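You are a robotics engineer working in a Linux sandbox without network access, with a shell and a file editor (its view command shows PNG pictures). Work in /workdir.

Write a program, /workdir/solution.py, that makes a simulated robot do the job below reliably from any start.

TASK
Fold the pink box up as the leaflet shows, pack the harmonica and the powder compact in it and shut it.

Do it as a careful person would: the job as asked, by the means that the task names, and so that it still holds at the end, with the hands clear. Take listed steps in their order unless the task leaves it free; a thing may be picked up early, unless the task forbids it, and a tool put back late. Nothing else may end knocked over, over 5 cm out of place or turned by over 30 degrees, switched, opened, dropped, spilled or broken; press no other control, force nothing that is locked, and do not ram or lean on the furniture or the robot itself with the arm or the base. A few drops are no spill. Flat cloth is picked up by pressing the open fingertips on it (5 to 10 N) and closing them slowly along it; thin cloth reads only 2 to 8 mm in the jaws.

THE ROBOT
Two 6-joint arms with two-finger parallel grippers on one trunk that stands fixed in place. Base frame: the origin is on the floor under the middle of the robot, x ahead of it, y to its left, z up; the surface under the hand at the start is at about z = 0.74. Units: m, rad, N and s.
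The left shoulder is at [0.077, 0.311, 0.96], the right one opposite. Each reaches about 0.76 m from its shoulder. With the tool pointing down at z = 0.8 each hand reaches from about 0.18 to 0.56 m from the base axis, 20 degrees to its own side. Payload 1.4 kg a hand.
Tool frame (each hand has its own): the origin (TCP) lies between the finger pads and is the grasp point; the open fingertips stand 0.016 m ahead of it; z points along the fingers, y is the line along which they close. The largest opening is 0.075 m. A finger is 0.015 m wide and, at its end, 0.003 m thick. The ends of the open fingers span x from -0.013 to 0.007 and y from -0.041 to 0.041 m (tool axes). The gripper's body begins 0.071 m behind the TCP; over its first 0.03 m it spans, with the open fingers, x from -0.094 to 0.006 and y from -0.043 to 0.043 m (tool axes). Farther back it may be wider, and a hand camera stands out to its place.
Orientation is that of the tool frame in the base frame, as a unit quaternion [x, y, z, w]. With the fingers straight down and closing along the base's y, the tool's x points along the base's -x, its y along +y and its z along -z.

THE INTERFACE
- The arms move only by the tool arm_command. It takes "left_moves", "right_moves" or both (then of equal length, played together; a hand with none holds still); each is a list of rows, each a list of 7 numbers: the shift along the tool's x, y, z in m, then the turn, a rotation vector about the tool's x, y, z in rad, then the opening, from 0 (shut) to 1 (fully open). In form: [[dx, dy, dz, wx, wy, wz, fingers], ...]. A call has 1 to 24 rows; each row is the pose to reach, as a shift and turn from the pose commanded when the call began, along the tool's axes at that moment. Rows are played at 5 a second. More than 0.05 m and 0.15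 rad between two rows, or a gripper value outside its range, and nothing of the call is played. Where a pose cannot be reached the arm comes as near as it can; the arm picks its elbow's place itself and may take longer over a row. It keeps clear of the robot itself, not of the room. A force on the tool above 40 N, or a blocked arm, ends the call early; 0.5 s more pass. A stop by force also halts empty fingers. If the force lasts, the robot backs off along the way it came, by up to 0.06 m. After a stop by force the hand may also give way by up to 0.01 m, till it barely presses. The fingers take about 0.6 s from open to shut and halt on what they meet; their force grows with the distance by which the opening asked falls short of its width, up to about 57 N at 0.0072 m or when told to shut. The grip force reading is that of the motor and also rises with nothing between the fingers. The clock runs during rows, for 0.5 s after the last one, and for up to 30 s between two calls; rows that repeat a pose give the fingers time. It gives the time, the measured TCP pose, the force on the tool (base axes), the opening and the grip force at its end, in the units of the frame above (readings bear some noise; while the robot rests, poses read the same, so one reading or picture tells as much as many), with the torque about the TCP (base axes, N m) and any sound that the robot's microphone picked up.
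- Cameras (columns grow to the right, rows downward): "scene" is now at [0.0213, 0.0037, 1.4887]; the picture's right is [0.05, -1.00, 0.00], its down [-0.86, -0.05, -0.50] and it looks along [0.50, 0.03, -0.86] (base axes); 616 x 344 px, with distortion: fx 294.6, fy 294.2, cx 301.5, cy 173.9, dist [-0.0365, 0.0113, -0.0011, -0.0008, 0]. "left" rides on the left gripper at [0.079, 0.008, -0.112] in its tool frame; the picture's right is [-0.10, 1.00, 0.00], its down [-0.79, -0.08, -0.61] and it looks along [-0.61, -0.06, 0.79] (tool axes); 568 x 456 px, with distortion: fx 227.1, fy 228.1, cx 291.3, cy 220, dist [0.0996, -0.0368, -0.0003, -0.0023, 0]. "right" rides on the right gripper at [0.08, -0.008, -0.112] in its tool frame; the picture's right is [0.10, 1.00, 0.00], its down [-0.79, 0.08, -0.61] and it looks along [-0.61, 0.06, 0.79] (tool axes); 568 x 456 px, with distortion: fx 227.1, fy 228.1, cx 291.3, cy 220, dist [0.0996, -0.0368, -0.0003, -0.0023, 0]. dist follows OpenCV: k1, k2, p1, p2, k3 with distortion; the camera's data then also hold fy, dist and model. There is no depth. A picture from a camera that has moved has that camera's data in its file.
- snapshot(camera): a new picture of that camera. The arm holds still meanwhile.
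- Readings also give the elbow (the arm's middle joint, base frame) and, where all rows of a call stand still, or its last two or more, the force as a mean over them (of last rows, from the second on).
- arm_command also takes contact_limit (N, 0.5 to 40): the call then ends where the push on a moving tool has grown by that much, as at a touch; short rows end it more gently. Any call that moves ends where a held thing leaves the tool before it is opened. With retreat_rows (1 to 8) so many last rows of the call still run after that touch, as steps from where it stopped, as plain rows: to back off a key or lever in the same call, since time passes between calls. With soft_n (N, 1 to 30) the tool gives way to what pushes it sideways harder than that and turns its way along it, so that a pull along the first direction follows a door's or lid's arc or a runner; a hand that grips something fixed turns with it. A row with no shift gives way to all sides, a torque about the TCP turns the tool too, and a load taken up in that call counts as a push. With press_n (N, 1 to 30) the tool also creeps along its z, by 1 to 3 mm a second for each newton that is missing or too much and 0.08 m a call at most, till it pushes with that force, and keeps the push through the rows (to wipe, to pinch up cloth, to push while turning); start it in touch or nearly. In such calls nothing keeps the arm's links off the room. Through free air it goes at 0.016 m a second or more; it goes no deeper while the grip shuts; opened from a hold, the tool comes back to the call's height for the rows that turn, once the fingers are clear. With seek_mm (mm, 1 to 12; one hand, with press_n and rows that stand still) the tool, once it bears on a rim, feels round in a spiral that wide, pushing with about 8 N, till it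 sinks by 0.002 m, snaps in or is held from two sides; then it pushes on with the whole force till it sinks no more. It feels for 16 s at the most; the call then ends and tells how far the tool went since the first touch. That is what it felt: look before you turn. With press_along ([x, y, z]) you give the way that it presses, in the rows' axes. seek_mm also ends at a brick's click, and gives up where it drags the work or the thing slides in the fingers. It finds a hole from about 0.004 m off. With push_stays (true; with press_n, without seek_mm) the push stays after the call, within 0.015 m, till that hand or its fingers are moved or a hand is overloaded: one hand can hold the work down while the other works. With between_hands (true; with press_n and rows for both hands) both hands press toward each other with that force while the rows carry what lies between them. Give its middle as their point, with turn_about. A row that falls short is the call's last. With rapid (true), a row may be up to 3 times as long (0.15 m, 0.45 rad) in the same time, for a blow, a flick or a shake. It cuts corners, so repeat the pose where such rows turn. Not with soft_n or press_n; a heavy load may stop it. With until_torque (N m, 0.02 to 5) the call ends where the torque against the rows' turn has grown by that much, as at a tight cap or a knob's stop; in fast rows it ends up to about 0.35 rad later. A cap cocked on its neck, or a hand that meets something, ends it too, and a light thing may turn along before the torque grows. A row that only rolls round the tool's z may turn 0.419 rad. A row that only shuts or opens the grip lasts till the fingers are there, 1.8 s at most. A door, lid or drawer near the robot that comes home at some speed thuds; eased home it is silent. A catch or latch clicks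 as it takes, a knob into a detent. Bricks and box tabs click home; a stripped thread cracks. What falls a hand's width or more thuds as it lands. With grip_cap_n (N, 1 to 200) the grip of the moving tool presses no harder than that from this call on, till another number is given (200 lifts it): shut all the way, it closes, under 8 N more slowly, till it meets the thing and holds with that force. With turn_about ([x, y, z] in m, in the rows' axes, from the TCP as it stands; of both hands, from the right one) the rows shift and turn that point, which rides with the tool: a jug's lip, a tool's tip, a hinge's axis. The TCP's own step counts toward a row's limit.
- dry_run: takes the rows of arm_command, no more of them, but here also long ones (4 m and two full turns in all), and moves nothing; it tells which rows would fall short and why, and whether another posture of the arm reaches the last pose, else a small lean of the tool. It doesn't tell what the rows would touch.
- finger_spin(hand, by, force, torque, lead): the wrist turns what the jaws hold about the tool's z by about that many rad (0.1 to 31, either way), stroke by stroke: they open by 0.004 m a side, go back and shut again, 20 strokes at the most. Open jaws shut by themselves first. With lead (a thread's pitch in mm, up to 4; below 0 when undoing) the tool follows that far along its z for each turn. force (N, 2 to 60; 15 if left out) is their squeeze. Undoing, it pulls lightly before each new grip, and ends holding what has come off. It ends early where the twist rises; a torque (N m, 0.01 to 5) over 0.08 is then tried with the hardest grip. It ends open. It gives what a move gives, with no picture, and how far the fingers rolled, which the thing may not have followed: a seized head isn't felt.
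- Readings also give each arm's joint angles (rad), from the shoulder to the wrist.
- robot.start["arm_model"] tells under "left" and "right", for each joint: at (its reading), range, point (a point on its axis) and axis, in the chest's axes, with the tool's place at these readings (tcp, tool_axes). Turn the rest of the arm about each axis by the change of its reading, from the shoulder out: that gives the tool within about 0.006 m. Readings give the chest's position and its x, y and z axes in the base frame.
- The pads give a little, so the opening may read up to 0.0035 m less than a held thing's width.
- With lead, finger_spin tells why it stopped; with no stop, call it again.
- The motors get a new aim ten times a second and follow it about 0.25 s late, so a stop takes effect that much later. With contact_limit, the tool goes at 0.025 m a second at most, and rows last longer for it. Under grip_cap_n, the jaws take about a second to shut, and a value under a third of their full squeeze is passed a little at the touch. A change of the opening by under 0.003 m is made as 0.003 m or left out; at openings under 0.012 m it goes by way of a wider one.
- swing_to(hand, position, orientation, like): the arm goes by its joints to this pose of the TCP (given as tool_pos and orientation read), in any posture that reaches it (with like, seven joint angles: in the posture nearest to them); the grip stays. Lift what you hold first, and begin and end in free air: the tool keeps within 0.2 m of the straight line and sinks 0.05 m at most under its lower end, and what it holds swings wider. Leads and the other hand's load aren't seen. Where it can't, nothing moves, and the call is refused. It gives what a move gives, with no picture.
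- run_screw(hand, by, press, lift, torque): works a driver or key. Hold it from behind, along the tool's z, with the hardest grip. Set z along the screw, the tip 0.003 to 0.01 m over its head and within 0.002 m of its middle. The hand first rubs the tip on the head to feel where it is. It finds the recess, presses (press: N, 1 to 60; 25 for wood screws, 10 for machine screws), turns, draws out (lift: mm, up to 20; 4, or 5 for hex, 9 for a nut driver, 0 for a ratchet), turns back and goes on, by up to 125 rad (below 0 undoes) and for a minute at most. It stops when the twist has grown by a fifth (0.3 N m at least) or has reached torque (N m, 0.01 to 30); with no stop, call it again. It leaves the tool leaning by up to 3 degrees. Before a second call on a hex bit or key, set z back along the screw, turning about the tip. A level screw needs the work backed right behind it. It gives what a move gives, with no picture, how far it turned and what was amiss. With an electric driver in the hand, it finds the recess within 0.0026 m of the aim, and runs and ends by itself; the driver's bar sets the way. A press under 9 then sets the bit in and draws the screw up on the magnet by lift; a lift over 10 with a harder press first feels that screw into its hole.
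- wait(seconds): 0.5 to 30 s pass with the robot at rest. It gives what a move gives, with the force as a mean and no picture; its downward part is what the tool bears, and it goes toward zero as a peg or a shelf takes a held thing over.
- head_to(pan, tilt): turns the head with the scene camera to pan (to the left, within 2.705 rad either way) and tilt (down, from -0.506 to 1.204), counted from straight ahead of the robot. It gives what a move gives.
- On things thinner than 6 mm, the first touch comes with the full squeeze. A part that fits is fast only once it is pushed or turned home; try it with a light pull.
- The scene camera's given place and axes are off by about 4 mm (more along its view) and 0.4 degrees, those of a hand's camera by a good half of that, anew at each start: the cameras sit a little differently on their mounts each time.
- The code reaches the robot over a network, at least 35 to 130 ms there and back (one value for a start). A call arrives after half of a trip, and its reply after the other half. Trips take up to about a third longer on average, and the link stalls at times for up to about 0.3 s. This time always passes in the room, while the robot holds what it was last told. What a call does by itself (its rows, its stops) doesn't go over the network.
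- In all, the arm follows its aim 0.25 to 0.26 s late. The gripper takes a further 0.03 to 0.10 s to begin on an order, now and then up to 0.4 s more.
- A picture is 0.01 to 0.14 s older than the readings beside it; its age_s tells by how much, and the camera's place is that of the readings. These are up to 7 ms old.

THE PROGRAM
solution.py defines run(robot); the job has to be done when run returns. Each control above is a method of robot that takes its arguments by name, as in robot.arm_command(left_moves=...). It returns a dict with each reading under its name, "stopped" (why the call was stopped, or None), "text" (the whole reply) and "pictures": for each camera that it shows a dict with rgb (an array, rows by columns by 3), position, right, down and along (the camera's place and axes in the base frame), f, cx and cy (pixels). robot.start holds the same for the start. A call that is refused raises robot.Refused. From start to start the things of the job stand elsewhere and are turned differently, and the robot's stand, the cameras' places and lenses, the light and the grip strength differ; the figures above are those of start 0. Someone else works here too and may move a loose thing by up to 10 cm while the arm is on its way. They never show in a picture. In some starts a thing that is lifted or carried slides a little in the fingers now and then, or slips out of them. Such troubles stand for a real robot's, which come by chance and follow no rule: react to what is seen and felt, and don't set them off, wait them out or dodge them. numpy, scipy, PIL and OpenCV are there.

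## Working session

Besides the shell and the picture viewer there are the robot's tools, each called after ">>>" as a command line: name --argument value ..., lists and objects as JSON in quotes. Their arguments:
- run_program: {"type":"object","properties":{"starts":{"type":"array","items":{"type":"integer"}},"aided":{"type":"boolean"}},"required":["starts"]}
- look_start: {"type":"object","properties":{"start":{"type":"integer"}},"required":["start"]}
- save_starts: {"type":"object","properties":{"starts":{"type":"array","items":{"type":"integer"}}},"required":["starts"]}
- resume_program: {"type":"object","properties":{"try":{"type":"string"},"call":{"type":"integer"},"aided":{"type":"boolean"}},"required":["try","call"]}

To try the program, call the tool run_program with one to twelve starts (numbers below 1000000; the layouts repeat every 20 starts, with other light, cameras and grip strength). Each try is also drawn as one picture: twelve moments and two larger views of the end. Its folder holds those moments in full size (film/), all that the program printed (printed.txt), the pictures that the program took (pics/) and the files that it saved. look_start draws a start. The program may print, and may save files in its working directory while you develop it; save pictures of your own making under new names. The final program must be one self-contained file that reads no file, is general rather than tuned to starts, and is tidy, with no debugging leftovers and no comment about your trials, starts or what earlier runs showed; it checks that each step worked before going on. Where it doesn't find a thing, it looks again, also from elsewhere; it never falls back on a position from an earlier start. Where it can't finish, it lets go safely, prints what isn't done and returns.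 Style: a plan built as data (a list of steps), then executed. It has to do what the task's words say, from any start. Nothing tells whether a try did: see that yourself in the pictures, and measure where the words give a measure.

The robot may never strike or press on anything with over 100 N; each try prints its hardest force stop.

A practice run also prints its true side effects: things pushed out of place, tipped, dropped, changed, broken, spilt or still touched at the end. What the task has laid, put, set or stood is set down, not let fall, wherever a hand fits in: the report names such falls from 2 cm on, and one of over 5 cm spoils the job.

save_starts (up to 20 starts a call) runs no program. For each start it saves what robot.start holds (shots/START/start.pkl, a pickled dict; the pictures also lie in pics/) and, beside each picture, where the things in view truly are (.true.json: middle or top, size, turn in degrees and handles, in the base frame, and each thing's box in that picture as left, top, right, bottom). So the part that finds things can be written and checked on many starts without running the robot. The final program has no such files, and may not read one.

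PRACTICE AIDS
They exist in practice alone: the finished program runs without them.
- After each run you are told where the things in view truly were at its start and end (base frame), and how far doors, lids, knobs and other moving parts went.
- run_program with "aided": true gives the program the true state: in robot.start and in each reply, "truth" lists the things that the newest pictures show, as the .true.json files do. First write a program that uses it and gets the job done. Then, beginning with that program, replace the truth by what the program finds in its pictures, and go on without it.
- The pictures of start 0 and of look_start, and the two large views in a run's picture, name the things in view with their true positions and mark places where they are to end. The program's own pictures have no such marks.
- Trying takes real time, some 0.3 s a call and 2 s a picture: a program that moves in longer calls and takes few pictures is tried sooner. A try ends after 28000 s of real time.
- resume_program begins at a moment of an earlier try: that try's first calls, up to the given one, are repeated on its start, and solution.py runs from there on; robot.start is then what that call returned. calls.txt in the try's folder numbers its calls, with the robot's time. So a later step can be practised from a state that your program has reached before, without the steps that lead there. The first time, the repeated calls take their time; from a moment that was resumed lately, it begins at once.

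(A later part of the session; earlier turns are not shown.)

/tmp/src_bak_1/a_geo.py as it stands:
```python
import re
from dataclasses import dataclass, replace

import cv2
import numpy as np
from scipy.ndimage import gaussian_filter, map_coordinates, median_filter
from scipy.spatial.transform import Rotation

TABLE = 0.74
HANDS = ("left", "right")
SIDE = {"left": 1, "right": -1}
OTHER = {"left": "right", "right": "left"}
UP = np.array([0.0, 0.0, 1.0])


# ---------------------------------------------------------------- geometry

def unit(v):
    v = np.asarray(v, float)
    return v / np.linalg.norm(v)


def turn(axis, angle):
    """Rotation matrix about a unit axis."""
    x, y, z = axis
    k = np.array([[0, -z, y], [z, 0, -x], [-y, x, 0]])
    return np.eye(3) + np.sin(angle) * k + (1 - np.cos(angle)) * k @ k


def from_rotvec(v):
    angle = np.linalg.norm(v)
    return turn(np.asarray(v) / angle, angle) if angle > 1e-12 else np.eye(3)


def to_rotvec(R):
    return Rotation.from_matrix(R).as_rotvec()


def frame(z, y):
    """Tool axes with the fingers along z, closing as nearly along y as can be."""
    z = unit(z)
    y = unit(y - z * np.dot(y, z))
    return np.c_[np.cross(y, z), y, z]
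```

```bash
cd /workdir; cat src/a_geo.py src/b_box.py src/c_view.py
```

```text
import re
from dataclasses import dataclass, replace
from functools import cached_property

import cv2
import numpy as np
from scipy.ndimage import gaussian_filter, map_coordinates, median_filter
from scipy.spatial.transform import Rotation

TABLE = 0.74
HANDS = ("left", "right")
SIDE = {"left": 1, "right": -1}
OTHER = {"left": "right", "right": "left"}
UP = np.array([0.0, 0.0, 1.0])


# ---------------------------------------------------------------- geometry

def unit(v):
    v = np.asarray(v, float)
    return v / np.linalg.norm(v)


def turn(axis, angle):
    """Rotation matrix about a unit axis."""
    x, y, z = axis
    k = np.array([[0, -z, y], [z, 0, -x], [-y, x, 0]])
    return np.eye(3) + np.sin(angle) * k + (1 - np.cos(angle)) * k @ k


def from_rotvec(v):
    angle = np.linalg.norm(v)
    return turn(np.asarray(v) / angle, angle) if angle > 1e-12 else np.eye(3)


def to_rotvec(R):
    return Rotation.from_matrix(R).as_rotvec()


def frame(z, y):
    """Tool axes with the fingers along z, closing as nearly along y as can be."""
    z = unit(z)
    y = unit(y - z * np.dot(y, z))
    return np.c_[np.cross(y, z), y, z]


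# ---------------------------------------------------------------- the box
# Box axes, in mm: u across the box, v from the front wall to the lid, w up.

CARD = 3.0


def mirrored(half):
    return half + [(-u, v) for u, v in reversed(half)]


def rect(u0, u1, v0, v1):
    return [(u0, v0), (u1, v0), (u1, v1), (u0, v1)]


def build_panels():
    """name -> (parent, a point on the crease, direction away from it, convex pieces)."""
    panels = {
        "base": (None, (0, 0), (0, 0), [rect(-81.5, 81.5, -76.5, 76.8)]),
        "front": ("base", (0, -76.5), (0, -1), [rect(-82.7, 82.7, -135.5, -76.5)]),
        "rim": ("front", (0, -135.5), (0, -1), [rect(-79, 79, -142.5, -135.5)]),
        "inner": ("rim", (0, -142.5), (0, -1), [mirrored([(76, -200), (79, -142.5)]),
                                                rect(28, 61, -203, -199), rect(-61, -28, -203, -199)]),
        "back": ("base", (0, 76.8), (0, 1), [rect(-81, 81, 76.8, 136.5)]),
        "lid": ("back", (0, 136.5), (0, 1), [rect(-77, 77, 136.5, 279)]),
        "flap": ("lid", (0, 279), (0, 1), [mirrored([(72.5, 279), (60.5, 330)])]),
    }
    for s, tag in ((1, "+"), (-1, "-")):
        def flip(points):
            return [[(s * u, v) for u, v in points]]
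        panels["side" + tag] = ("base", (s * 81.5, 0), (s, 0), flip(rect(81.5, 140.4, -72.8, 75)))
        panels["front ear" + tag] = ("side" + tag, (s * 110, -72.8), (0, -1), flip(
            [(84.3, -72.8), (138.5, -72.8), (138.5, -112), (128, -132.8), (84.3, -132.8)]))
        panels["back ear" + tag] = ("side" + tag, (s * 110, 75), (0, 1), flip(
            [(84.3, 75), (138.5, 75), (138.5, 113.5), (128, 134.3), (84.3, 134.3)]))
        panels["wing" + tag] = ("lid", (s * 77, 210), (s, 0), flip(
            [(77, 143.5), (87, 145.3), (96, 151), (104, 159.5), (112, 170), (128, 200.5), (128, 253), (77, 272.5)]))
    return panels


PANELS = build_panels()
CREASES = [name for name in PANELS if name != "base"]
# Dark gaps in the flat card, each with the creases that must lie flat for it to show.
GAPS = [gap for s, tag in ((1, "+"), (-1, "-")) for gap in (
    (rect(s * 26, s * 62.5, -71.7, -66.8), ()),
    (rect(s * 82.5, s * 84.5, -132.8, -73), ("side" + tag, "front")),
    (rect(s * 81, s * 84.3, 75, 134.3), ("side" + tag, "back")))]


def panel_poses(angles):
    """name -> (R, t) that take a point of the flat blank to the folded box, in box axes."""
    poses = {"base": (np.eye(3), np.zeros(3))}
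    for name in CREASES:
        parent, (u, v), (du, dv), _ = PANELS[name]
        hinge = np.array([u, v, CARD / 2])
        fold = turn((dv, -du, 0), np.radians(angles[name]))
        R, t = poses[parent]
        poses[name] = (R @ fold, t + R @ (hinge - fold @ hinge))
    return poses


def edge_samples(step=5.0):
    """Points along all panel edges with their tangents, panel numbers and gap numbers."""
    rows = []
    outlines = [(k, -1, piece, (0, CARD)) for k, name in enumerate(PANELS) for piece in PANELS[name][3]]
    outlines += [(0, g, gap, (CARD,)) for g, (gap, _) in enumerate(GAPS)]
    for panel, gap, points, levels in outlines:
        points = np.array(points, float)
        for a, b in zip(points, np.roll(points, -1, 0)):
            n = int(np.linalg.norm(b - a) / step + 0.2)
            rows += [(*(a + (b - a) * (i + 0.5) / n), w, *unit(b - a), 0, panel, gap)
                     for i in range(n) for w in levels]
    rows = np.array(rows)
    return rows[:, :3], rows[:, 3:6], rows[:, 6].astype(int), rows[:, 7].astype(int)


EDGE_POINT, EDGE_TANGENT, EDGE_PANEL, EDGE_GAP = edge_samples()


# ---------------------------------------------------------------- pictures

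def level_grid(centre, half, cell, height=0.0):
    """Points of a level rectangle, so high above the table; rows run along x, columns along y."""
    x, y = np.meshgrid(*[np.arange(c - h, c + h, cell) for c, h in zip(centre, half)], indexing="ij")
    return np.dstack([x, y, np.full(x.shape, TABLE + height)])


MAP_CELL = 0.004
MAP_POINTS = level_grid((0.4, 0), (0.4, 0.6), MAP_CELL)


def dark_tip(bright, near, half=14, zoom=8):
    """The pixel of the top of a dark wedge that rises from below to about the pixel `near`, or None."""
    size = 2 * half + 1
    patch = cv2.resize(cv2.getRectSubPix(bright, (size, size), tuple(map(float, near))), None,
                       fx=zoom, fy=zoom, interpolation=cv2.INTER_CUBIC)
    dark, light = np.percentile(patch, 3), np.median(patch[:half * zoom])
    _, labels, stats, _ = cv2.connectedComponentsWithStats((patch < (dark + light) / 2).astype(np.uint8))
    if light < 1.4 * dark or len(stats) < 2:
        return None
    rows, columns = np.nonzero(labels == 1 + stats[1:, cv2.CC_STAT_AREA].argmax())
    top = columns[rows < rows.min() + 1.5 * zoom]
    if rows.min() == 0 or np.ptp(top) > 8 * zoom:
        return None
    return near + (np.array([top.mean() + 0.5, rows.min()]) / zoom - size / 2)


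class View:
    """A picture without its lens distortion, and the colour maps that the fits use."""

    def __init__(self, picture):
        self.K = np.array([[picture["f"], 0, picture["cx"]], [0, picture["fy"], picture["cy"]], [0, 0, 1]])
        rgb = np.ascontiguousarray(picture["rgb"])
        self.height, self.width = rgb.shape[:2]
        maps = cv2.initUndistortRectifyMap(self.K, np.array(picture["dist"], float), None, self.K,
                                           (self.width, self.height), cv2.CV_32FC1)
        self.rgb = cv2.remap(rgb.astype(np.float32), *maps, cv2.INTER_CUBIC)
        self.inside = cv2.erode(cv2.remap(np.ones(rgb.shape[:2], np.uint8), *maps, cv2.INTER_NEAREST),
                                np.ones((5, 5)), borderValue=0)
        r, g, b = gaussian_filter(self.rgb, (0.7, 0.7, 0)).transpose(2, 0, 1)
        self.pink = r + b - 2 * g
        self.yellow = (g - b) / (g + 25)
        self.teal = (g - r) / (g + r + 25)
        self.bright = (r + g + b) / 3
        self.redness = self.pink / (3 * self.bright + 30)
        self.place = (np.array([picture["right"], picture["down"], picture["along"]]).T,
                      np.array(picture["position"]))

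    def pixels(self, points):
        """Pixels of points given in camera axes."""
        return points[..., :2] / np.maximum(points[..., 2:], 1e-6) * self.K.diagonal()[:2] + self.K[:2, 2]

    def sample(self, image, pixels):
        return map_coordinates(image, [pixels[..., 1], pixels[..., 0]], order=1, mode="constant")

    def from_above(self, image, place, points=MAP_POINTS):
        """An image as a map of these points; place is the camera's."""
        pixels = self.pixels((points - place[1]) @ place[0]).astype(np.float32)
        return cv2.remap(image.astype(np.float32), pixels, None, cv2.INTER_LINEAR)

    @cached_property
    def card_or_wood(self):
        """1 where the picture shows pink card, -1 where it shows the table, else 0."""
        card = (self.redness > 0.035 + 0.25 * self.yellow.clip(0)) & (self.yellow < 0.16) & (self.teal < -0.02)
        wood = (self.redness < 0.04) & (self.yellow > 0.16) & (self.yellow < 0.42) & (self.teal < -0.035)
        return (card.astype(np.float32) - wood) * self.inside

    def beyond_wood(self, image):
        """A colour map, counted from the value that it has on the table."""
        wood = self.card_or_wood < 0
        return image - np.median(image[wood] if wood.any() else image)

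    def steel(self):
        """How much each pixel looks like bare metal, from 0 to 1."""
        pale = np.clip(-self.beyond_wood(self.yellow) / 0.06 - 0.3, 0, 1)
        return pale * (self.redness < 0.035) * (self.bright > 55) * (self.teal < 0.03) * self.inside

    def enamel(self):
        """How much each pixel looks like green enamel, from 0 to 1."""
        return np.clip(self.beyond_wood(self.teal) / 0.05 - 0.8, 0, 1) * (self.bright > 30) * self.inside

    def paint(self, canvas, corners, value, scale):
        """Fills the outline of a convex body whose corners are given in camera axes (mm)."""
        ahead, behind = corners[corners[:, 2] >= 15], corners[corners[:, 2] < 15]
        if not len(ahead):
            return
        cuts = [a + (b - a) * (15 - a[2]) / (b[2] - a[2]) for a in ahead for b in behind]
        pixels = (self.pixels(np.vstack([ahead, *cuts])) + 0.5) * scale - 0.5
        cv2.fillConvexPoly(canvas, cv2.convexHull(np.round(pixels * 4).astype(np.int32)), value, cv2.LINE_8, 2)

    def draw_box(self, poses, angles, scale=3):
        """Share of each pixel that shows card; poses take each panel into camera axes."""
        canvas = np.zeros((self.height * scale, self.width * scale), np.uint8)
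        flat = {"base": True}
        for name in CREASES:
            flat[name] = flat[PANELS[name][0]] and abs(angles[name]) < 4
        shown = [all(flat[name] for name in needs) for _, needs in GAPS]
        for lying in (True, False):
            for name, (R, t) in poses.items():
                for piece in PANELS[name][3] if flat[name] == lying else ():
                    corners = np.array([(u, v, w) for u, v in piece for w in (0, CARD)])
                    self.paint(canvas, corners @ R.T + t, 255, scale)
            R, t = poses["base"]
            for (gap, _), show in zip(GAPS, shown) if lying else ():
                if show:
                    self.paint(canvas, np.array([(u, v, CARD) for u, v in gap]) @ R.T + t, 0, scale)
        cover = cv2.resize(canvas, (self.width, self.height), interpolation=cv2.INTER_AREA) / np.float32(255)
        return cover, np.array(shown + [True])

    def match_edges(self, poses, angles, reach):
        """Seeks the box's outline within `reach` pixels of where the poses put it.

        Returns the numbers of the edge samples found, their pixels and normals, and how many are in plain view."""
        cover, shown = self.draw_box(poses, angles)
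        cover = gaussian_filter(cover, 0.9)
        R, t = (np.array([pose[i] for pose in poses.values()])[EDGE_PANEL] for i in (0, 1))
        points = np.einsum("nij,nj->ni", R, EDGE_POINT) + t
        at = self.pixels(points)
        along = self.pixels(points + np.einsum("nij,nj->ni", R, EDGE_TANGENT)) - at
        stretch = np.linalg.norm(along, axis=1) + 1e-9
        normal = along[:, ::-1] * (1, -1) / stretch[:, None]
        step = self.sample(cover, at - normal) - self.sample(cover, at + normal)
        normal *= np.where(step < 0, -1, 1)[:, None]
        keep = (points[:, 2] > 30) & shown[EDGE_GAP] & (self.sample(self.inside, at) > 0)
        keep &= np.where(EDGE_GAP >= 0, abs(step) > 0.08, abs(step) > 0.6) & (stretch > 0.15)
        index = np.flatnonzero(keep)
        at, normal, gap = at[index], normal[index], EDGE_GAP[index] >= 0

        def profile(image, half):
            return self.sample(image, at[:, None] + normal[:, None] * np.arange(-half, half + 0.1, 0.5)[:, None])

        unhidden = (abs(profile(self.card_or_wood, 4)[:, [0, -1]]) > 0.5).all(1)
        pattern = profile(cover, 4)
        card = pattern[:, None] > 0.9
        pattern = pattern - pattern.mean(1, keepdims=True)
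        size = (pattern ** 2).sum(1, keepdims=True) + 1e-6
        pink, yellow, bright, inside = (np.lib.stride_tricks.sliding_window_view(profile(image, reach + 4), 17, 1)
                                        for image in (self.pink, self.yellow, self.bright, self.inside))
        gain = np.einsum("nsk,nk->ns", pink, pattern) / size
        likeness = gain * np.sqrt(size / (17 * pink.var(2) + 1e-3))
        on_wood = (yellow[..., -3] - yellow[..., 2] > 0.09) & (bright[..., -3] > 0.4 * bright[..., 2])
        in_card = ((pink > 20) | ~card).all(2)
        good = (likeness > 0.75) & (gain > 25) & (inside.min(2) > 0) & np.where(gap[:, None], in_card, on_wood)
        best = np.where(good, gain, 0).argmax(1)
        rows = np.arange(len(best))
        found = good[rows, best] & (best > 0) & (best < gain.shape[1] - 1)
        best = best.clip(1, gain.shape[1] - 2)
        a, b, c = (gain[rows, best + k] for k in (-1, 0, 1))
        found &= (b >= a) & (b >= c)
        shift = (best + 0.5 * (a - c) / np.minimum(a - 2 * b + c, -1e-6)) / 2 - reach
        return index[found], (at + normal * shift[:, None])[found], normal[found], unhidden.sum()

    def fit(self, model, mean, cov, reaches):
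        """Iterated Kalman update of a state; model(state) gives the panel poses in camera axes and the angles.

        Returns the new mean and covariance, the edge samples that agree with it, and how many are in plain view."""
        state, prior, sigma = mean.copy(), np.linalg.inv(cov), np.sqrt(cov.diagonal())
        info, agree, sought = prior, np.zeros(0, int), 0
        for reach in reaches:
            index, pixels, normal, sought = self.match_edges(*model(state), reach)
            if len(index) < 8:
                break

            def misses(x):
                poses = model(x)[0].values()
                R, t = (np.array([pose[i] for pose in poses])[EDGE_PANEL[index]] for i in (0, 1))
                return ((self.pixels(np.einsum("nij,nj->ni", R, EDGE_POINT[index]) + t) - pixels) * normal).sum(1)

            miss = misses(state)
            slope = np.array([misses(state + 1e-3 * e) - miss for e in np.diag(sigma)]).T / (1e-3 * sigma)
            change = np.zeros(len(state))
            for spread in reach * np.array([0.6, 0.4, 0.25, 0.2, 0.2]):
                weight = 1 / (1 + ((miss + slope @ change) / spread) ** 2) ** 2 / (1 + spread) ** 2
                info = prior + slope.T @ (slope * weight[:, None])
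                change = -np.linalg.solve(info, slope.T @ (weight * miss) + prior @ (state - mean))
            state = state + change
            agree = index[abs(miss + slope @ change) < 1.0]
        return state, np.linalg.inv(info), agree, sought
```

```bash
cd /workdir; cat src/d_arm.py src/e_belief.py src/f_hands.py
```

```text
# ---------------------------------------------------------------- the arms

JOINTS = [0, 1, 3, 4, 5, 6]
STIFFNESS = np.array([80.0, 80.0, 80.0, 10.0, 10.0, 10.0])
FRICTION_LAG = np.array([0.003, 0.012, 0.006, 0.0045, 0.0065, 0.005])
NO_FLAW = np.zeros(11)


class Arm:
    """Kinematics of one arm. A flaw holds its joints' offsets, and the shift and tilt of its foot."""

    def __init__(self, start, hand):
        model = start["arm_model"][hand]
        chest, axes = np.array(start["chest position"]), np.array(start["chest axes"]).T
        self.zero = np.array(model["at"])[JOINTS]
        self.low, self.high = np.array(model["range"])[JOINTS].T
        self.points = np.array(model["point"])[JOINTS] @ axes.T + chest
        self.axes = [unit(axes @ model["axis"][j]) for j in JOINTS]
        self.tool = (Rotation.from_matrix(axes @ np.array(model["tool_axes"]).T).as_matrix(),
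                     axes @ model["tcp"] + chest)

    def chain(self, q):
        """Tool axes, tool place and Jacobian at the joint angles q."""
        R, t, points, axes = np.eye(3), np.zeros(3), [], []
        for point, axis, angle in zip(self.points, self.axes, q - self.zero):
            points.append(R @ point + t)
            axes.append(R @ axis)
            R = R @ turn(axis, angle)
            t = points[-1] - R @ point
        place, axes = R @ self.tool[1] + t, np.array(axes)
        return R @ self.tool[0], place, np.vstack([np.cross(axes, place - points).T, axes.T])

    def pose(self, q, flaw=NO_FLAW):
        R, place, _ = self.chain(q + flaw[:6])
        tilt = from_rotvec([*flaw[9:11], 0])
        return tilt @ R, self.points[0] + tilt @ (place - self.points[0]) + flaw[6:9]

    def solve(self, R, place, seed, flaw=NO_FLAW):
        """Joint readings that put the tool there, or as near as they can, and the miss in m."""
        tilt = from_rotvec([*flaw[9:11], 0])
        R, place = tilt.T @ R, self.points[0] + tilt.T @ (place - flaw[6:9] - self.points[0])
        q, weight = np.array(seed, float), np.array([1, 1, 1, 0.1, 0.1, 0.1])
        for _ in range(40):
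            now, at, jacobian = self.chain(q + flaw[:6])
            miss = weight * np.r_[place - at, to_rotvec(R @ now.T)]
            jacobian = weight[:, None] * jacobian
            pull = jacobian.T @ miss
            jacobian[:, ((q <= self.low + 0.03) & (pull < 0)) | ((q >= self.high - 0.03) & (pull > 0))] = 0
            step = np.linalg.solve(jacobian.T @ jacobian + 1e-4 * np.eye(6), jacobian.T @ miss)
            if abs(step).max() < 1e-4:
                break
            q = np.clip(q + step * min(1, 0.4 / abs(step).max()), self.low + 0.03, self.high - 0.03)
        return q, np.linalg.norm(miss)

    def solve_afresh(self, R, place, flaw=NO_FLAW):
        ahead = place - self.points[0]
        heading = -np.arctan2(ahead[1], ahead[0])
        return min((self.solve(R, place, [heading, 0.6, 1.7, 0.8, 1.57, roll], flaw) for roll in (-1.2, 1.2)),
                   key=lambda found: found[1])

# ---------------------------------------------------------------- what the robot believes

def state_layout():
    """Name -> slice of the estimated state, and each part's first uncertainty (m, rad; folds in degrees)."""
    flaw = np.r_[np.radians([1.5, 2.5, 2.5, 2.5, 2, 2]), [0.007] * 3, np.radians([0.5, 0.5])]
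    parts = {"box": [0.02, 0.02, 0.1], "folds": [0.01] * len(CREASES), "slack": np.radians([0.15] * 6),
             "left": flaw, "right": flaw,
             "left camera": [0.002, 0.002, 0.005] + [0.005] * 3,
             "right camera": [0.002, 0.002, 0.005] + [0.005] * 3,
             "scene camera": [0.004, 0.004, 0.008] + [0.007] * 3}
    ends = np.cumsum([len(part) for part in parts.values()])
    return ({name: slice(end - len(part), end) for (name, part), end in zip(parts.items(), ends)},
            np.concatenate(list(parts.values())))


PART, FIRST_SIGMA = state_layout()
FOLD = {name: PART["folds"].start + i for i, name in enumerate(CREASES)}


class Belief:
    """A Gaussian estimate of the box's place and folds, and of the errors of the arms and cameras."""

    def __init__(self, start):
        self.arms = {hand: Arm(start, hand) for hand in HANDS}
        self.mean, self.cov = np.zeros(len(FIRST_SIGMA)), np.diag(FIRST_SIGMA ** 2)
        self.mounts = {}
        for hand in HANDS:
            R = Rotation.from_quat(start[hand + "_orientation"]).as_matrix()
            axes, place = View(start["pictures"][hand]).place
            self.mounts[hand] = (R.T @ axes, R.T @ (place - start[hand + "_tool_pos"]))

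    def flaw(self, hand):
        return self.mean[PART[hand]]

    def box(self, state=None):
        x, y, yaw = (self.mean if state is None else state)[PART["box"]]
        return turn(UP, yaw), np.array([x, y, TABLE])

    def angles(self, state=None):
        return dict(zip(CREASES, (self.mean if state is None else state)[PART["folds"]]))

    def reset(self, index, value, sigma):
        """Forgets what was known about a part of the state."""
        self.mean[index] = value
        self.cov[index, :] = 0
        self.cov[:, index] = 0
        self.loosen(index, sigma)

    def loosen(self, index, sigma):
        index = np.arange(len(self.mean))[index]
        self.cov[index, index] += np.square(sigma)

    def mounted(self, camera, place, state):
        """A camera's axes and place, corrected for how it sits on its mount."""
        error = state[PART[camera + " camera"]]
        return place[0] @ from_rotvec(error[3:]), place[1] + place[0] @ error[:3]

    def camera(self, camera, view, q, state):
        """Where the camera truly was, in the base frame, when it took the view."""
        if camera == "scene":
            return self.mounted(camera, view.place, state)
        R, place = self.arms[camera].pose(q + state[PART["slack"]], state[PART[camera]])
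        axes, offset = self.mounted(camera, self.mounts[camera], state)
        return R @ axes, place + R @ offset

    def model(self, camera, view, q):
        def in_camera(state):
            axes, place = self.camera(camera, view, q, state)
            B, centre = self.box(state)
            R, t = axes.T @ B, axes.T @ (centre - place) * 1000
            angles = self.angles(state)
            return {name: (R @ r, R @ s + t) for name, (r, s) in panel_poses(angles).items()}, angles
        return in_camera

    def see(self, camera, view, q, widest):
        """Takes in a view of the box, whose outline is sought within so many pixels. False if it does not fit."""
        self.reset(PART["slack"], 0, FIRST_SIGMA[PART["slack"]])
        reaches = [reach for reach in (32, 24, 16, 10, 6, 4, 3, 3) if reach <= widest]
        mean, cov, agree, sought = view.fit(self.model(camera, view, q), self.mean, self.cov, reaches)
        if len(agree) < max(25, 0.3 * sought):
            return False
        self.mean, self.cov = mean, cov
        return True

    def evidence(self, camera, view, q, folds):
        """From -1 to 1: how well a view bears out the believed folds, as against these."""
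        other = self.mean.copy()
        other[[FOLD[name] for name in folds]] = list(folds.values())
        believed, rival = (view.draw_box(*self.model(camera, view, q)(state), scale=1)[0] for state in (self.mean, other))
        votes = (believed - rival) * view.card_or_wood
        return votes.sum() / max(abs(votes).sum(), 30)

    def see_fingertips(self, hand, views):
        """Corrects a hand camera's mount by where the open fingertips show in its pictures."""
        bright = np.median([view.bright for view in views], 0).astype(np.float32)
        for side in (-1, 1):
            def pixel(state):
                axes, offset = self.mounted(hand, self.mounts[hand], state)
                return views[0].pixels((np.array([6, side * 38.6, 16]) - offset * 1000) @ axes)

            found = dark_tip(bright, pixel(self.mean))
            if found is not None:
                steps = 1e-3 * FIRST_SIGMA
                slope = np.array([pixel(self.mean + e) - pixel(self.mean) for e in np.diag(steps)]).T / steps
                gain = self.cov @ slope.T @ np.linalg.inv(slope @ self.cov @ slope.T + 0.4 ** 2 * np.eye(2))
                self.mean = self.mean + gain @ (found - pixel(self.mean))
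                self.cov = self.cov - gain @ slope @ self.cov

    def search_box(self, view):
        """Seeks the box all over the table in a scene picture, by its silhouette. True if it is there."""
        place = self.camera("scene", view, None, self.mean)
        signs = view.from_above(view.card_or_wood, place)
        state, best = self.mean.copy(), (0, None)
        model = self.model("scene", view, None)
        for turns in (np.arange(-np.pi, np.pi, 0.12), np.arange(-0.1, 0.11, 0.025)):
            state[PART["box"]] = centre = (0.38, 0, 0) if best[1] is None else best[1]
            best = (0, None)
            for yaw in centre[2] + turns:
                state[PART["box"].stop - 1] = yaw
                shape = (view.from_above(view.draw_box(*model(state), scale=1)[0], place) > 0.5).astype(np.uint8)
                pattern = 2.0 * shape - cv2.dilate(shape, np.ones((9, 9)))
                scores = cv2.matchTemplate(np.pad(signs, 70), pattern.astype(np.float32), cv2.TM_CCORR)
                shift = (np.array(np.unravel_index(scores.argmax(), scores.shape)) - 70) * MAP_CELL
                score = scores.max() / max(abs(pattern).sum(), 1)
                if score > best[0]:
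                    best = (score, (*(centre[:2] + shift), yaw))
            if best[0] < 0.35:
                return False
        self.reset(PART["box"], best[1], FIRST_SIGMA[PART["box"]])
        return True

# ---------------------------------------------------------------- moving the hands

WIDE = 75.0
TIP = 16.0
# A hand that is commanded farther ahead of its place than this (m) is taken for blocked.
LONGEST_LEAD = 0.1


class Trouble(Exception):
    """A step did not work."""


@dataclass(frozen=True)
class Pose:
    """Where a hand is to be, in box axes and mm: its `point` (tool axes) is at `at` and pushes with `push` (N)."""
    at: tuple
    axes: np.ndarray
    gap: float = WIDE
    point: tuple = (0, 0, TIP)
    push: tuple = (0, 0, 0)

    def but(self, **changes):
        return replace(self, **changes)

    def shifted(self, shift):
        return self.but(at=np.add(self.at, shift), push=(0, 0, 0))

    def toward(self, other, share):
        def mix(a, b):
            return np.multiply(a, 1 - share) + np.multiply(b, share)
        return Pose(mix(self.at, other.at), self.axes @ from_rotvec(share * to_rotvec(self.axes.T @ other.axes)),
                    mix(self.gap, other.gap), mix(self.point, other.point), mix(self.push, other.push))


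class Hands:
    """Drives the arms, making up for their flaws, their softness and their joints' friction."""

    def __init__(self, robot, belief):
        self.robot, self.belief, self.arms = robot, belief, belief.arms
        self.reading, self.clicks = robot.start, 0
        self.aim, self.goal, self.load, self.way, self.trim = {}, {}, {}, {}, {}
        self.opening = {hand: min(WIDE, self.gap(hand)) for hand in HANDS}
        self.parking = {hand: arm.solve_afresh(np.diag([-1.0, 1, -1]), np.array([0.3, SIDE[hand] * 0.36, 0.99]))[0]
                        for hand, arm in self.arms.items()}
        for hand in HANDS:
            self.start_from_reading(hand)

    def read_pose(self, hand):
        return (Rotation.from_quat(self.reading[hand + "_orientation"]).as_matrix(),
                np.array(self.reading[hand + "_tool_pos"]))

    def start_from_reading(self, hand):
        self.aim[hand], self.goal[hand] = self.read_pose(hand), self.joints(hand)
        self.load[hand], self.way[hand], self.trim[hand] = np.zeros((3, 6))

    def joints(self, hand):
        return np.array(self.reading[hand + "_joint angles"])[JOINTS]

    def gap(self, hand):
        return self.reading[hand + "_finger_gap"] * 1000

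    def pose(self, hand, point=(0, 0, TIP), q=None):
        """The pose that a hand has, or has at the joint readings q."""
        R, place = self.arms[hand].pose(self.joints(hand) if q is None else q, self.belief.flaw(hand))
        B, centre = self.belief.box()
        return Pose(B.T @ ((place - centre) * 1000 + R @ point), B.T @ R, self.opening[hand], point)

    def solve(self, hand, pose, seed=None):
        """Joint readings for a pose, the joint torques of its push, and the miss in mm."""
        B, centre = self.belief.box()
        R, arm, flaw = B @ pose.axes, self.arms[hand], self.belief.flaw(hand)
        lever = R @ pose.point / 1000
        place = centre + B @ pose.at / 1000 - lever
        q, miss = arm.solve_afresh(R, place, flaw) if seed is None else arm.solve(R, place, seed, flaw)
        force = B @ pose.push
        return q, arm.chain(q)[2].T @ np.r_[force, np.cross(lever, force)], miss * 1000

    def command(self, hand):
        """The pose to command so that a hand reaches its goal and pushes with its load."""
        arm, goal = self.arms[hand], self.goal[hand]
        lead = self.load[hand] / STIFFNESS + FRICTION_LAG * self.way[hand] + self.trim[hand]
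        lead = lead * LONGEST_LEAD / max(np.linalg.norm(arm.pose(goal + lead)[1] - arm.pose(goal)[1]), LONGEST_LEAD)
        return (*arm.pose(np.clip(goal + lead, arm.low + 0.01, arm.high - 0.01)), self.opening[hand])

    def play(self, hand, path, **options):
        """Runs a path of (joint readings, joint torques, opening in mm)."""
        queue = []
        for q, load, gap in path:
            self.way[hand] = np.clip(self.way[hand] + (q - self.goal[hand]) / 0.002, -1, 1)
            self.goal[hand], self.load[hand], self.opening[hand] = q, load, float(np.clip(gap, 0, WIDE))
            queue.append(self.command(hand))
        self.send(hand, queue, **options)

    def send(self, hand, queue, **options):
        """Commands a queue of (axes, place, opening). Any stop makes both arms forget what they were told."""
        while queue:
            R, place = last = self.aim[hand]
            part = []
            while queue and len(part) < 24:
                twist, shift = to_rotvec(last[0].T @ queue[0][0]), queue[0][1] - last[1]
                count = int(max(np.linalg.norm(shift) / 0.047, np.linalg.norm(twist) / 0.143)) + 1
                last = (last[0] @ from_rotvec(twist / count), last[1] + shift / count)
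                part.append((*last, queue[0][2] if count > 1 else queue.pop(0)[2]))
            rows = [[*map(float, R.T @ (at - place)), *map(float, to_rotvec(R.T @ axes)), gap / WIDE]
                    for axes, at, gap in part]
            self.reading = self.robot.arm_command(**{hand + "_moves": rows}, **options)
            stopped = self.reading["stopped"] or "out of reach" in self.reading["text"] and "a pose is out of reach"
            self.aim[hand] = last
            self.clicks += "".join(re.findall("heard:.*", self.reading["text"])).count("click")
            if stopped and "left the tool" in stopped:
                self.aim = {each: self.read_pose(each) for each in HANDS}
                if self.load[OTHER[hand]].any():
                    self.send(OTHER[hand], [self.command(OTHER[hand])])
                row = re.search(r"row (\d+)", stopped)
                queue = part[min(int(row[1]) if row else 0, len(part) - 1):] + queue
            elif stopped:
                for each in HANDS if self.reading["stopped"] else (hand,):
                    self.start_from_reading(each)
                raise Trouble(f"the {hand} arm was stopped: {stopped}")

    def move(self, hand, *poses, mm=25, degrees=7, rest=0, **options):
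        """Goes straight from pose to pose, by at most so many mm and degrees a row, and rests for so many rows."""
        q, load, path = self.goal[hand], self.load[hand], []
        last = self.pose(hand, poses[0].point, q)
        for pose in poses:
            last = last.but(push=pose.push) if pose is poses[0] else last
            count = 1 + int(max(np.linalg.norm(np.subtract(pose.at, last.at)) / mm, abs(pose.gap - last.gap) / 20,
                                np.degrees(np.linalg.norm(to_rotvec(last.axes.T @ pose.axes))) / degrees,
                                abs(self.solve(hand, pose.but(at=last.at, axes=last.axes), q)[1] - load).max() / 2))
            before = load
            for share in np.arange(1, count + 1) / count:
                between = last.toward(pose, share)
                q, load, miss = self.solve(hand, between, q)
                if miss > 15:
                    raise Trouble(f"a pose is out of the {hand} arm's reach")
                load = before + (load - before) * share if pose is poses[0] else load
                path.append((q, load, between.gap))
            last = pose
        self.play(hand, path + path[-1:] * rest, **options)

    def swing(self, hand, q, gap):
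        """Goes by the joints, through free air."""
        count = 2 + int(abs(q - self.goal[hand]).max() / 0.11)
        self.trim[hand] = self.trim[hand] / 2
        self.play(hand, [(step, np.zeros(6), gap) for step in np.linspace(self.goal[hand], q, count + 1)[1:]])

    def travel(self, hand, pose):
        q, _, miss = self.solve(hand, pose)
        if miss > 15:
            raise Trouble(f"a pose is out of the {hand} arm's reach")
        self.swing(hand, q, pose.gap)

    def learn_trim(self, hand):
        """After a slow move through free air, lets the next moves make up for what this one missed."""
        self.trim[hand] = self.trim[hand] + 0.5 * np.clip(self.goal[hand] - self.joints(hand), -0.01, 0.01)

    def park(self, hand):
        if abs(self.parking[hand] - self.goal[hand]).max() > 0.05:
            self.swing(hand, self.parking[hand], self.opening[hand])
```

```bash
cd /workdir; cat src/g_job.py src/h_fold.py
```

```text
# ---------------------------------------------------------------- looking

U, V = np.eye(3)[:2]
# Poses from which a left hand looks at the flat blank: its shift from the blank's middle (m),
# its lean away from the arm's foot and to its left, and its roll (degrees).
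SURVEY = [((0.0, 0.09, 0.14), 0, 0, 0), ((0.07, 0.02, 0.07), 35, 0, 55), ((-0.03, 0.03, 0.07), 0, -30, 50),
          ((0.0, 0.0, 0.05), 0, 0, -10), ((0.03, 0.10, 0.07), 10, 25, -40), ((0.0, 0.06, 0.06), -5, -15, -70)]


def leaning(direction, degrees):
    """Points down, leant by so many degrees toward a level direction."""
    return np.sin(np.radians(degrees)) * unit(direction) - np.cos(np.radians(degrees)) * UP


class Job:
    """The robot, what it believes, and its ways to look."""

    def __init__(self, robot):
        self.robot = robot
        self.belief = Belief(robot.start)
        self.hands = Hands(robot, self.belief)
        self.hold = self.work_place = self.sight = None

    def snap(self, camera):
        """Takes a picture. The last sight is kept as (camera, view, the arm's joint readings)."""
        view = View(self.robot.snapshot(camera=camera)["pictures"][camera])
        self.sight = (camera, view, None if camera == "scene" else self.hands.joints(camera))
        return view

    def viewpoint(self):
        return self.belief.camera(*self.sight, self.belief.mean)

    def look(self, camera, widest=10):
        """Updates the belief from a new picture. False if the picture does not fit it."""
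        self.snap(camera)
        return self.belief.see(*self.sight, widest)

    def check(self, camera):
        """Looks at a box that may have slid a little; from the head, if a hand's camera makes nothing of it."""
        self.belief.loosen(PART["box"], (0.008, 0.008, 0.05))
        if not (self.look(camera, 16) or self.look("scene", 10)):
            raise Trouble("the box is not where it was")

    def expect(self, name, angle, sigma=3):
        self.belief.reset(FOLD[name], angle, sigma)

    def angle(self, name):
        return self.belief.mean[FOLD[name]]

    def on_table(self, at, axes, **more):
        """A hand's pose from a place (m) and axes in the base frame."""
        B, centre = self.belief.box()
        return Pose(B.T @ (at - centre) * 1000, B.T @ axes, **more)


def way_to(job, goal):
    """The shift (box axes, mm) and the turn (rad) that take the box to (x, y, yaw)."""
    B, centre = job.belief.box()
    return B.T @ (np.r_[goal[:2], TABLE] - centre) * 1000, (goal[2] - job.belief.mean[2] + np.pi) % (2 * np.pi) - np.pi


def is_at(job, goal, mm=7, radians=0.06):
    shift, twist = way_to(job, goal)
    return np.linalg.norm(shift) < mm and abs(twist) < radians


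def head_views(job):
    """Pictures of the table from the head, turned anew for each, with the arms out of the way."""
    for hand in HANDS:
        job.hands.park(hand)
    for pan, tilt in ((0, 1.1), (0.35, 1.0), (-0.35, 1.0)):
        if not np.allclose(job.hands.reading["head pan, tilt"], (pan, tilt), atol=0.02):
            job.hands.reading = job.robot.head_to(pan=pan, tilt=tilt)
        yield job.snap("scene")


def find_box(job):
    if not any(job.belief.search_box(view) and job.belief.see(*job.sight, 6) for view in head_views(job)):
        raise Trouble("the box is not to be seen")


def calibrate(job, hand):
    """Learns an arm's flaws and its camera's mount by looking at the flat blank from several sides."""
    side, views, good = SIDE[hand], [], 0
    before = job.belief.mean.copy(), job.belief.cov.copy()
    for shift, out, across, roll in SURVEY:
        at = np.r_[np.clip(job.belief.box()[1][:2], (0.33, -0.03), (0.37, 0.03)), TABLE] + np.multiply(shift, (1, side, 1))
        ahead = unit((at - job.belief.arms[hand].points[0]) * (1, 1, 0))
        left = np.cross(UP, ahead)
        z = np.tan(np.radians(out)) * ahead + side * np.tan(np.radians(across)) * left - UP
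        axes = frame(z, left) @ turn(UP, side * np.radians(roll))
        job.hands.travel(hand, job.on_table(at, axes))
        good += job.look(hand, 32 if good < 2 else 16)
        views.append(job.sight[1])
    job.belief.see_fingertips(hand, views)
    job.hands.park(hand)
    learnt = job.belief.mean.copy(), job.belief.cov.copy()
    job.belief.loosen(PART["box"], FIRST_SIGMA[PART["box"]])
    still = job.look("scene", 10) and is_at(job, learnt[0][PART["box"]], 4, 0.02)
    job.belief.mean, job.belief.cov = learnt if still and good >= 4 else before
    if not still or good < 4:
        raise Trouble(f"the {hand} camera does not see the blank lie still")

# ---------------------------------------------------------------- folding

FINGER = 3.0
BITE = 13.0


def crease_keeps(bend):
    """The angle to which a crease springs back from its sharpest bend."""
    return max(0.0, 0.57 * (bend - 12.5))


def touch_down(job, hand, pose, above=12):
    """Lowers a hand gently onto its place and then builds up the pose's push."""
    job.hands.move(hand, pose.shifted(above * UP), mm=14)
    job.hands.learn_trim(hand)
    job.hands.move(hand, pose.shifted(-UP), pose, mm=4)


def carried(pose, shift, twist):
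    """A pose that goes along as the box is shifted and turned."""
    return pose.but(at=turn(UP, twist) @ pose.at + shift, axes=turn(UP, twist) @ pose.axes)


ON_INNER_WALL = Pose((-10, -170, CARD), frame(leaning(V, 24), V), 0)
ON_FRONT_WALL = ON_INNER_WALL.but(at=(-10, -124, CARD))
ON_LID = Pose((35, 255, CARD), frame(-UP, V), 0)


def drag(job):
    """Slides the blank to its work place, with each hand's fingertips pressed on one of its ends."""
    hands = job.hands
    grips = {"left": ON_LID.but(at=(25, 165, CARD), push=-9 * UP),
             "right": ON_FRONT_WALL.but(at=(-40, -120, CARD), push=-9 * UP)}
    for _ in range(4):
        if is_at(job, job.work_place):
            return
        for hand, grip in grips.items():
            hands.travel(hand, grip.shifted(80 * UP))
        job.check("scene")
        shift, twist = way_to(job, job.work_place)
        ends = {hand: carried(grip, shift, twist) for hand, grip in grips.items()}
        for hand, grip in grips.items():
            touch_down(job, hand, grip)
        count = 1 + int(max(np.linalg.norm(ends[hand].at - grips[hand].at) for hand in HANDS) / 16)
        for share in np.arange(1, count + 1) / count:
            for hand, grip in grips.items():
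                hands.move(hand, carried(grip, share * shift, share * twist), mm=8)
        for hand in HANDS * 4:
            lag = (ends[hand].at - hands.pose(hand).at) * (1, 1, 0)
            if np.linalg.norm(lag) > 3:
                aim = hands.pose(hand, q=hands.goal[hand])
                hands.move(hand, ends[hand].but(at=aim.at + lag * min(1, 16 / np.linalg.norm(lag))), mm=5)
        for hand in HANDS:
            hands.move(hand, hands.pose(hand).but(push=-9 * UP))
        for hand in HANDS:
            hands.move(hand, hands.pose(hand), hands.pose(hand).shifted(60 * UP))
        job.belief.reset(PART["box"], job.work_place, (0.01, 0.01, 0.06))
        if not job.look("scene", 10):
            find_box(job)
    raise Trouble("the box does not slide to where it can be worked on")


class Crease:
    """The crease of a panel whose parent lies flat, as a hand that closes its jaws along `jaws` works it."""

    def __init__(self, name, along, jaws):
        (u, v), (du, dv) = PANELS[name][1:3]
        self.name, self.out, self.jaws = name, np.array([du, dv, 0.0]), np.array(jaws, float)
        self.hinge = np.array([u, along, CARD / 2] if du else [along, v, CARD / 2])
        self.width = max(np.dot(corner - self.hinge[:2], (du, dv)) for corner in PANELS[name][3][0])
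        self.outer = np.sign(np.dot(self.jaws, self.out))

    def axes(self, tilt):
        return frame(leaning(self.out, tilt), self.jaws)

    def on_outside(self, angle, radius):
        """A point on the panel's outer face when it stands at this angle."""
        return self.hinge + radius * leaning(self.out, 90 + angle) + CARD / 2 * leaning(self.out, angle)

    def hover(self, angle=0):
        """Open jaws over the panel, from where the hand's camera sees it."""
        return self.astride(-3, WIDE, 12).shifted((45 + 0.6 * angle) * UP)

    def astride(self, tilt, gap, inset, press=0.0):
        """The inner fingertip presses on the card, so far inside the crease."""
        return Pose(self.hinge - inset * self.out + CARD / 2 * UP, self.axes(tilt), gap,
                    (0, -self.outer * (gap / 2 + FINGER), TIP), -press * UP)

    def by_edge(self, angle, press=0.0, gap=None):
        """The panel's edge lies a little way up the outer pad; the inner fingertip lies on its face."""
        slant = np.radians(min(angle, 90))
        if gap is None:
            gap = min(WIDE, BITE / np.tan(slant) + CARD / np.sin(slant))
        return Pose(self.on_outside(angle, self.width), self.axes(max(angle - 90, 0)), gap,
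                    (0, self.outer * gap / 2, TIP - BITE), -press * UP)

    def on_face(self, angle, tilt, gap, press):
        """The outer fingertip presses on the outer face of a panel that is bent over."""
        return Pose(self.on_outside(angle, self.width - BITE), self.axes(tilt), gap,
                    (0, self.outer * gap / 2, TIP), press * leaning(-self.out, 0.5 * (180 - angle)))


def pry_up(job, hand, crease, tilt=23):
    """Pins the card with one fingertip, grips the lying panel's edge with the other pad and tilts the hand.

    Each stroke starts from what the crease kept of the last. True once two have held."""
    gap, press, strokes = 67.5, 27, 0
    inset = gap + FINGER - crease.width
    tilted = crease.astride(tilt, gap - 6, inset - 3, press)
    for _ in range(4):
        touch_down(job, hand, crease.astride(-3, WIDE, inset, press))
        job.hands.move(hand, crease.astride(-3, gap, inset, press).but(gap=gap - 9), rest=3, grip_cap_n=18)
        job.hands.move(hand, tilted.but(gap=gap - 20), degrees=6)
        strokes += job.hands.reading[hand + "_grip_force"] > 3
        job.hands.move(hand, tilted.but(gap=WIDE, push=-12 * UP), rest=1, grip_cap_n=200)
        job.hands.move(hand, crease.astride(tilt, WIDE, inset), crease.astride(tilt / 2, WIDE, inset).shifted(12 * UP))
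        if strokes == 2:
            break
    job.hands.move(hand, crease.hover())
    job.expect(crease.name, 7 * strokes, 3)
    return strokes == 2


def pinch_up(job, hand, crease, top):
    """Shuts the jaws on a raised panel, which stands it up, and bends it on to `top`. True if they hold it."""
    angle = job.angle(crease.name)
    touch_down(job, hand, crease.by_edge(angle, gap=WIDE).shifted(8 * crease.out), above=25)
    poses = [crease.by_edge(a, 6) for a in (angle, 30, 40, 50, 65, 90, top) if a >= angle]
    job.hands.move(hand, *[pose.but(gap=max(pose.gap - 5, 0)) for pose in poses], mm=6, degrees=5, rest=1)
    return job.hands.gap(hand) > 0.8


# How a bent panel is pressed down: its angle, the hand's tilt, the jaws' gap and the push.
PRESS_SIDE = ((136, 44, 0, 19.5), (141, 42, 14, 22), (149, 20, 26, 24.5), (157, 4, 28, 26))
PRESS_WING = ((130, 38, 0, 8), (139, 34, 14, 9), (156, 16, 26, 10), (176, 2, 28, 18))
PRESS_FLAP = ((134, 40, 0, 4), (134, 36, 14, 3))


def press_flat(job, hand, crease, pressing):
    """Bends a raised panel over, presses it down and lets it rise again slowly."""
    held, bend = pinch_up(job, hand, crease, pressing[0][0] - 4), pressing[-1][0]
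    kept = crease_keeps(bend) + 5
    for row in pressing:
        job.hands.move(hand, crease.on_face(*row), mm=6, degrees=4, rest=1)
    job.hands.move(hand, *[crease.on_face(a, 0, 28, 0) for a in np.linspace(bend - 12, kept - 16, 5)], mm=10)
    job.hands.move(hand, job.hands.pose(hand).shifted(35 * UP), crease.hover(kept))
    job.expect(crease.name, kept if held else 10, 3 if held else 10)
    for name in CREASES:
        if held and PANELS[name][0] == crease.name:
            job.expect(name, -17)
    return held


def fold_lying(job, hand, crease, pressing):
    """Folds a panel that lies on the table: pries it up, then presses it flat so that it stays upright."""
    job.hands.travel(hand, crease.hover().shifted(60 * UP))
    job.hands.move(hand, crease.hover())
    job.check(hand)
    raised = False
    for _ in range(6):
        folded = raised and press_flat(job, hand, crease, pressing)
        raised = not raised and pry_up(job, hand, crease)
        job.check(hand)
        if folded:
            job.hands.move(hand, job.hands.pose(hand).shifted(40 * UP))
            return
    raise Trouble(f"the {crease.name} panel does not stay up")


def lift_edge(job, hand, crease):
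    """Pries the inner wall up a little, so that a finger gets under its edge. The rim takes half of the bend."""
    job.hands.travel(hand, crease.hover().shifted(70 * UP))
    job.hands.move(hand, crease.hover())
    job.check(hand)
    if not pry_up(job, hand, crease, 38):
        raise Trouble("the inner wall does not come off the table")
    job.expect(crease.name, 9)


def on_panel(angles, name, spot, pointing, face, gap=0.0, press=0.0):
    """Fingertips at a spot of a panel, pointing along it, with the tool's y out of its inner (1) or outer (-1) face."""
    R, t = panel_poses(angles)[name]
    return Pose(R @ (*spot, CARD / 2) + t, R @ frame((*pointing, 0), face * UP), gap, push=-press * UP)


def back_off(pose, mm):
    return pose.shifted(-mm * pose.axes[:, 2])


def pin(job, hand, pose):
    """Holds the card down on the table with the shut fingertips."""
    job.hands.travel(hand, pose.shifted(110 * UP))
    touch_down(job, hand, pose.but(push=-22 * UP))


def fold_ear(job, hand, name, face, slant):
    """Pinches an ear from above and twists it well past its place."""
    side, (u, v), (_, dv), _ = PANELS[name]
    s, stands, splay, top = np.sign(u), job.angle(side), job.angle(name), 163

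    def grip(ear, wall=88, gap=0.0):
        return on_panel({**job.belief.angles(), side: wall, name: ear}, name, (s * 123, v + dv * 38), (-s, dv * slant), face, gap)

    def around(ear):
        return grip(ear, gap=45).but(at=grip(ear, stands).at)

    job.hands.travel(hand, around(splay / 2).shifted(85 * UP))
    job.hands.move(hand, around(splay / 2).shifted(40 * UP))
    job.check(hand)
    job.hands.move(hand, around(splay / 2), mm=14)
    job.hands.move(hand, grip(0), mm=4, rest=1)
    job.hands.move(hand, *[grip(ear) for ear in np.linspace(0, top, 7)[1:]], rest=1)
    held = job.hands.gap(hand) > 0.8
    kept = crease_keeps(top)
    job.hands.move(hand, grip(110), grip(kept), around(kept), around(kept).shifted(85 * UP), mm=14)
    if not held:
        raise Trouble(f"the {name} slipped from the jaws")
    job.expect(name, kept)
    job.check(hand)


def flatten_ear(job, hand, name):
    """Sweeps a back ear round with one finger and squeezes it against its side wall, so that it stays square."""
    side, (u, v), _, _ = PANELS[name]
    s, height = np.sign(u), 36
    root = s * (81.5 + height / np.tan(np.radians(job.angle(side))))

    def finger(inward, behind, gap, push=(0, 0)):
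        return Pose((root - s * inward, v + behind, height), frame(leaning(-V, 14), U), gap, (0, -s * gap / 2, TIP),
                    (-s * push[0], push[1], push[1]))

    job.hands.travel(hand, finger(-32, 44, 0).shifted(90 * UP))
    job.hands.move(hand, finger(-32, 44, 0).shifted(45 * UP))
    job.check(hand)
    job.hands.move(hand, finger(-32, 44, 0), finger(-8, 44, 0), finger(10, 42, 0, (1.7, -1)), finger(32, 30, 0, (0.5, -2)),
                   finger(34, 26, 66, (0, -2.3)), finger(33, 0, 62, (0, -2.5)), finger(25, -26, 52, (0, -1.5)), mm=10)
    shut = finger(0, -28, 0).but(at=(s * 80, v - 28, height))
    job.hands.move(hand, shut, mm=4, rest=2)
    held = job.hands.gap(hand) > 4
    job.hands.move(hand, finger(16, -28, 18), finger(38, -12, 41), finger(40, 12, 48), finger(40, 12, 60).shifted(40 * UP),
                   finger(40, -40, 60).shifted(40 * UP), finger(40, -40, 60), mm=12)
    job.hands.move(hand, finger(50, -40, 44, (2, 0)), mm=4, rest=1)
    job.hands.move(hand, finger(40, -40, 66), finger(40, -40, 66).shifted(70 * UP), mm=12)
    if not held:
        raise Trouble(f"the {name} slipped from the finger")
    job.expect(name, crease_keeps(175))
    job.expect(side, 87)
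    job.check(hand)


def side_grip(job, wall, gap=0.0, press=0.0):
    return on_panel({**job.belief.angles(), "side+": wall}, "side+", (122, 30), (-1, -0.85), -1, gap, press)


def hold_side(job, hand):
    """Pinches the far side wall, as it leans, and presses the box onto the table."""
    around = side_grip(job, 87, 70)
    job.hands.travel(hand, around.shifted(90 * UP))
    job.hands.move(hand, around.shifted(40 * UP))
    job.check(hand)
    job.hands.move(hand, around, mm=14)
    job.hands.move(hand, side_grip(job, 87), rest=2)
    if job.hands.gap(hand) < 0.8:
        raise Trouble("the jaws missed the side wall")
    job.hands.move(hand, side_grip(job, 90.5, 0, 16))


def let_go(job, hand):
    """Takes a hand's push off, opens jaws that hold something, lifts the hand clear and parks it."""
    pose = job.hands.pose(hand)
    rise = (125 - pose.at[2]) * UP
    if rise[2] > 10:
        holding = job.hands.gap(hand) > pose.gap + 0.8
        free = pose.but(gap=job.hands.gap(hand) + 32) if holding else pose
        job.hands.move(hand, pose, free, rest=1, grip_cap_n=200)
        job.hands.move(hand, free.shifted(0.6 * rise), free.shifted(rise + 30 * SIDE[hand] * V))
    job.hands.park(hand)


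ALONG_FRONT = -38


def raise_front(job, hand):
    """Pinches the pried inner wall and carries the front wall up by it, with little bend between the two."""
    def grip(front, bend, gap=0.0):
        angles = {**job.belief.angles(), "front": front, "rim": 0.15 * bend, "inner": 0.85 * bend}
        return on_panel(angles, "inner", (ALONG_FRONT, -200 + BITE), (0, 1), 1, gap)

    def under_edge(front, bend, gap):
        pose = grip(front, bend)
        return Pose(back_off(pose, BITE).at, slanted, gap, (0, -gap / 2 - CARD / 2, TIP - BITE - 2))

    slanted = frame(leaning(V, 42), V)
    outside = Pose((ALONG_FRONT, -210, 2), slanted, 40, (0, -20, TIP))
    job.hands.travel(hand, outside.shifted(110 * UP))
    job.hands.move(hand, outside.shifted(50 * UP))
    job.check(hand)
    touch_down(job, hand, outside)
    job.hands.move(hand, outside.shifted(19 * V), under_edge(1, 24, 30), under_edge(5, 32, 12), grip(10, 38), mm=6, rest=1)
    job.hands.move(hand, *[grip(front, 40 - 0.25 * front) for front in (24, 38, 52, 66, 78)], mm=10, rest=1)
    held = job.hands.gap(hand) > 0.8
    job.hands.move(hand, grip(60, 20), grip(40, 20), grip(40, 20, 36), back_off(grip(40, 20, 36), 35), mm=12)
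    if not held:
        raise Trouble("the jaws missed the inner wall")


def on_inner_wall(front, rim, inner, reach, tilt, gap, ahead, down):
    """The leading fingertip on the inner wall's outer face, `reach` beyond its crease, pushing ahead and down."""
    R, t = panel_poses({**dict.fromkeys(CREASES, 0), "front": front, "rim": rim, "inner": inner})["inner"]
    return Pose(R @ (ALONG_FRONT, -142.5 - reach, 0) + t, frame(leaning(V, tilt), V), gap,
                (0, gap / 2 + FINGER / 2, TIP), ahead * V - down * UP)


# The inner wall is pushed close to its crease, so that the narrow rim bends first.
ROLL = [(50, 3, 20, 19, 45, 50, 1.5, 0), (65, 3, 24, 19, 45, 50, 2, 0), (80, 4, 26, 18, 45, 44, 2.5, 0.5),
        (90, 8, 34, 16, 48, 36, 5, 4.5), (90, 22, 41, 15, 48, 30, 5, 8), (90, 48, 41, 15, 36, 25, 4, 10),
        (90, 72, 42, 16, 24, 23, 4, 10), (90, 90, 45, 20, 10, 23, 4, 8), (90, 90, 56, 32, 2, 26, 3, 5),
        (90, 90, 62, 45, 0, 30, 3, 4), (90, 90, 65, 56, 0, 32, 3, 3)]


def roll_in(job, hand):
    """Pushes the front wall upright, rolls the inner wall in over the ears and squeezes it home."""
    start = on_inner_wall(38, 2, 18, 19, 45, 50, 0, 0)
    job.hands.move(hand, start.shifted((0, -55, 45)), start.shifted((0, -35, 0)), start.shifted((0, -8, 0)), mm=14)
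    for row in ROLL:
        pose = on_inner_wall(*row)
        job.hands.move(hand, pose, mm=8)
        if row is ROLL[7]:
            job.hands.move(OTHER[hand], side_grip(job, 88.7, 0, 16))
    home = Pose((ALONG_FRONT, -73, 9), pose.axes, 0)
    job.hands.move(hand, pose.but(push=(0, 0, 0)), home.but(gap=8), home, mm=4, rest=3)
    if not 6 < job.hands.gap(hand) < 12:
        raise Trouble("the inner wall does not go home")
    for name, angle in (("front", 90), ("rim", 85), ("inner", 95)):
        job.expect(name, angle, 0.5)


def seat_tabs(job, hand):
    """Presses on the front wall's rim, till the inner wall's two tabs have clicked into the floor."""
    for along in (-10, 40, -40):
        rim = Pose((along, -71.5, 63), frame(leaning(V, 10), U), 0)
        job.hands.travel(hand, rim.shifted(70 * UP))
        job.check(hand)
        touch_down(job, hand, rim.but(push=-8 * UP))
        job.hands.move(hand, rim.but(push=-22 * UP), rest=1)
        job.hands.move(hand, rim, rim.shifted(70 * UP))
        if job.hands.clicks >= 2:
            return
    raise Trouble("the tabs do not click home")
```

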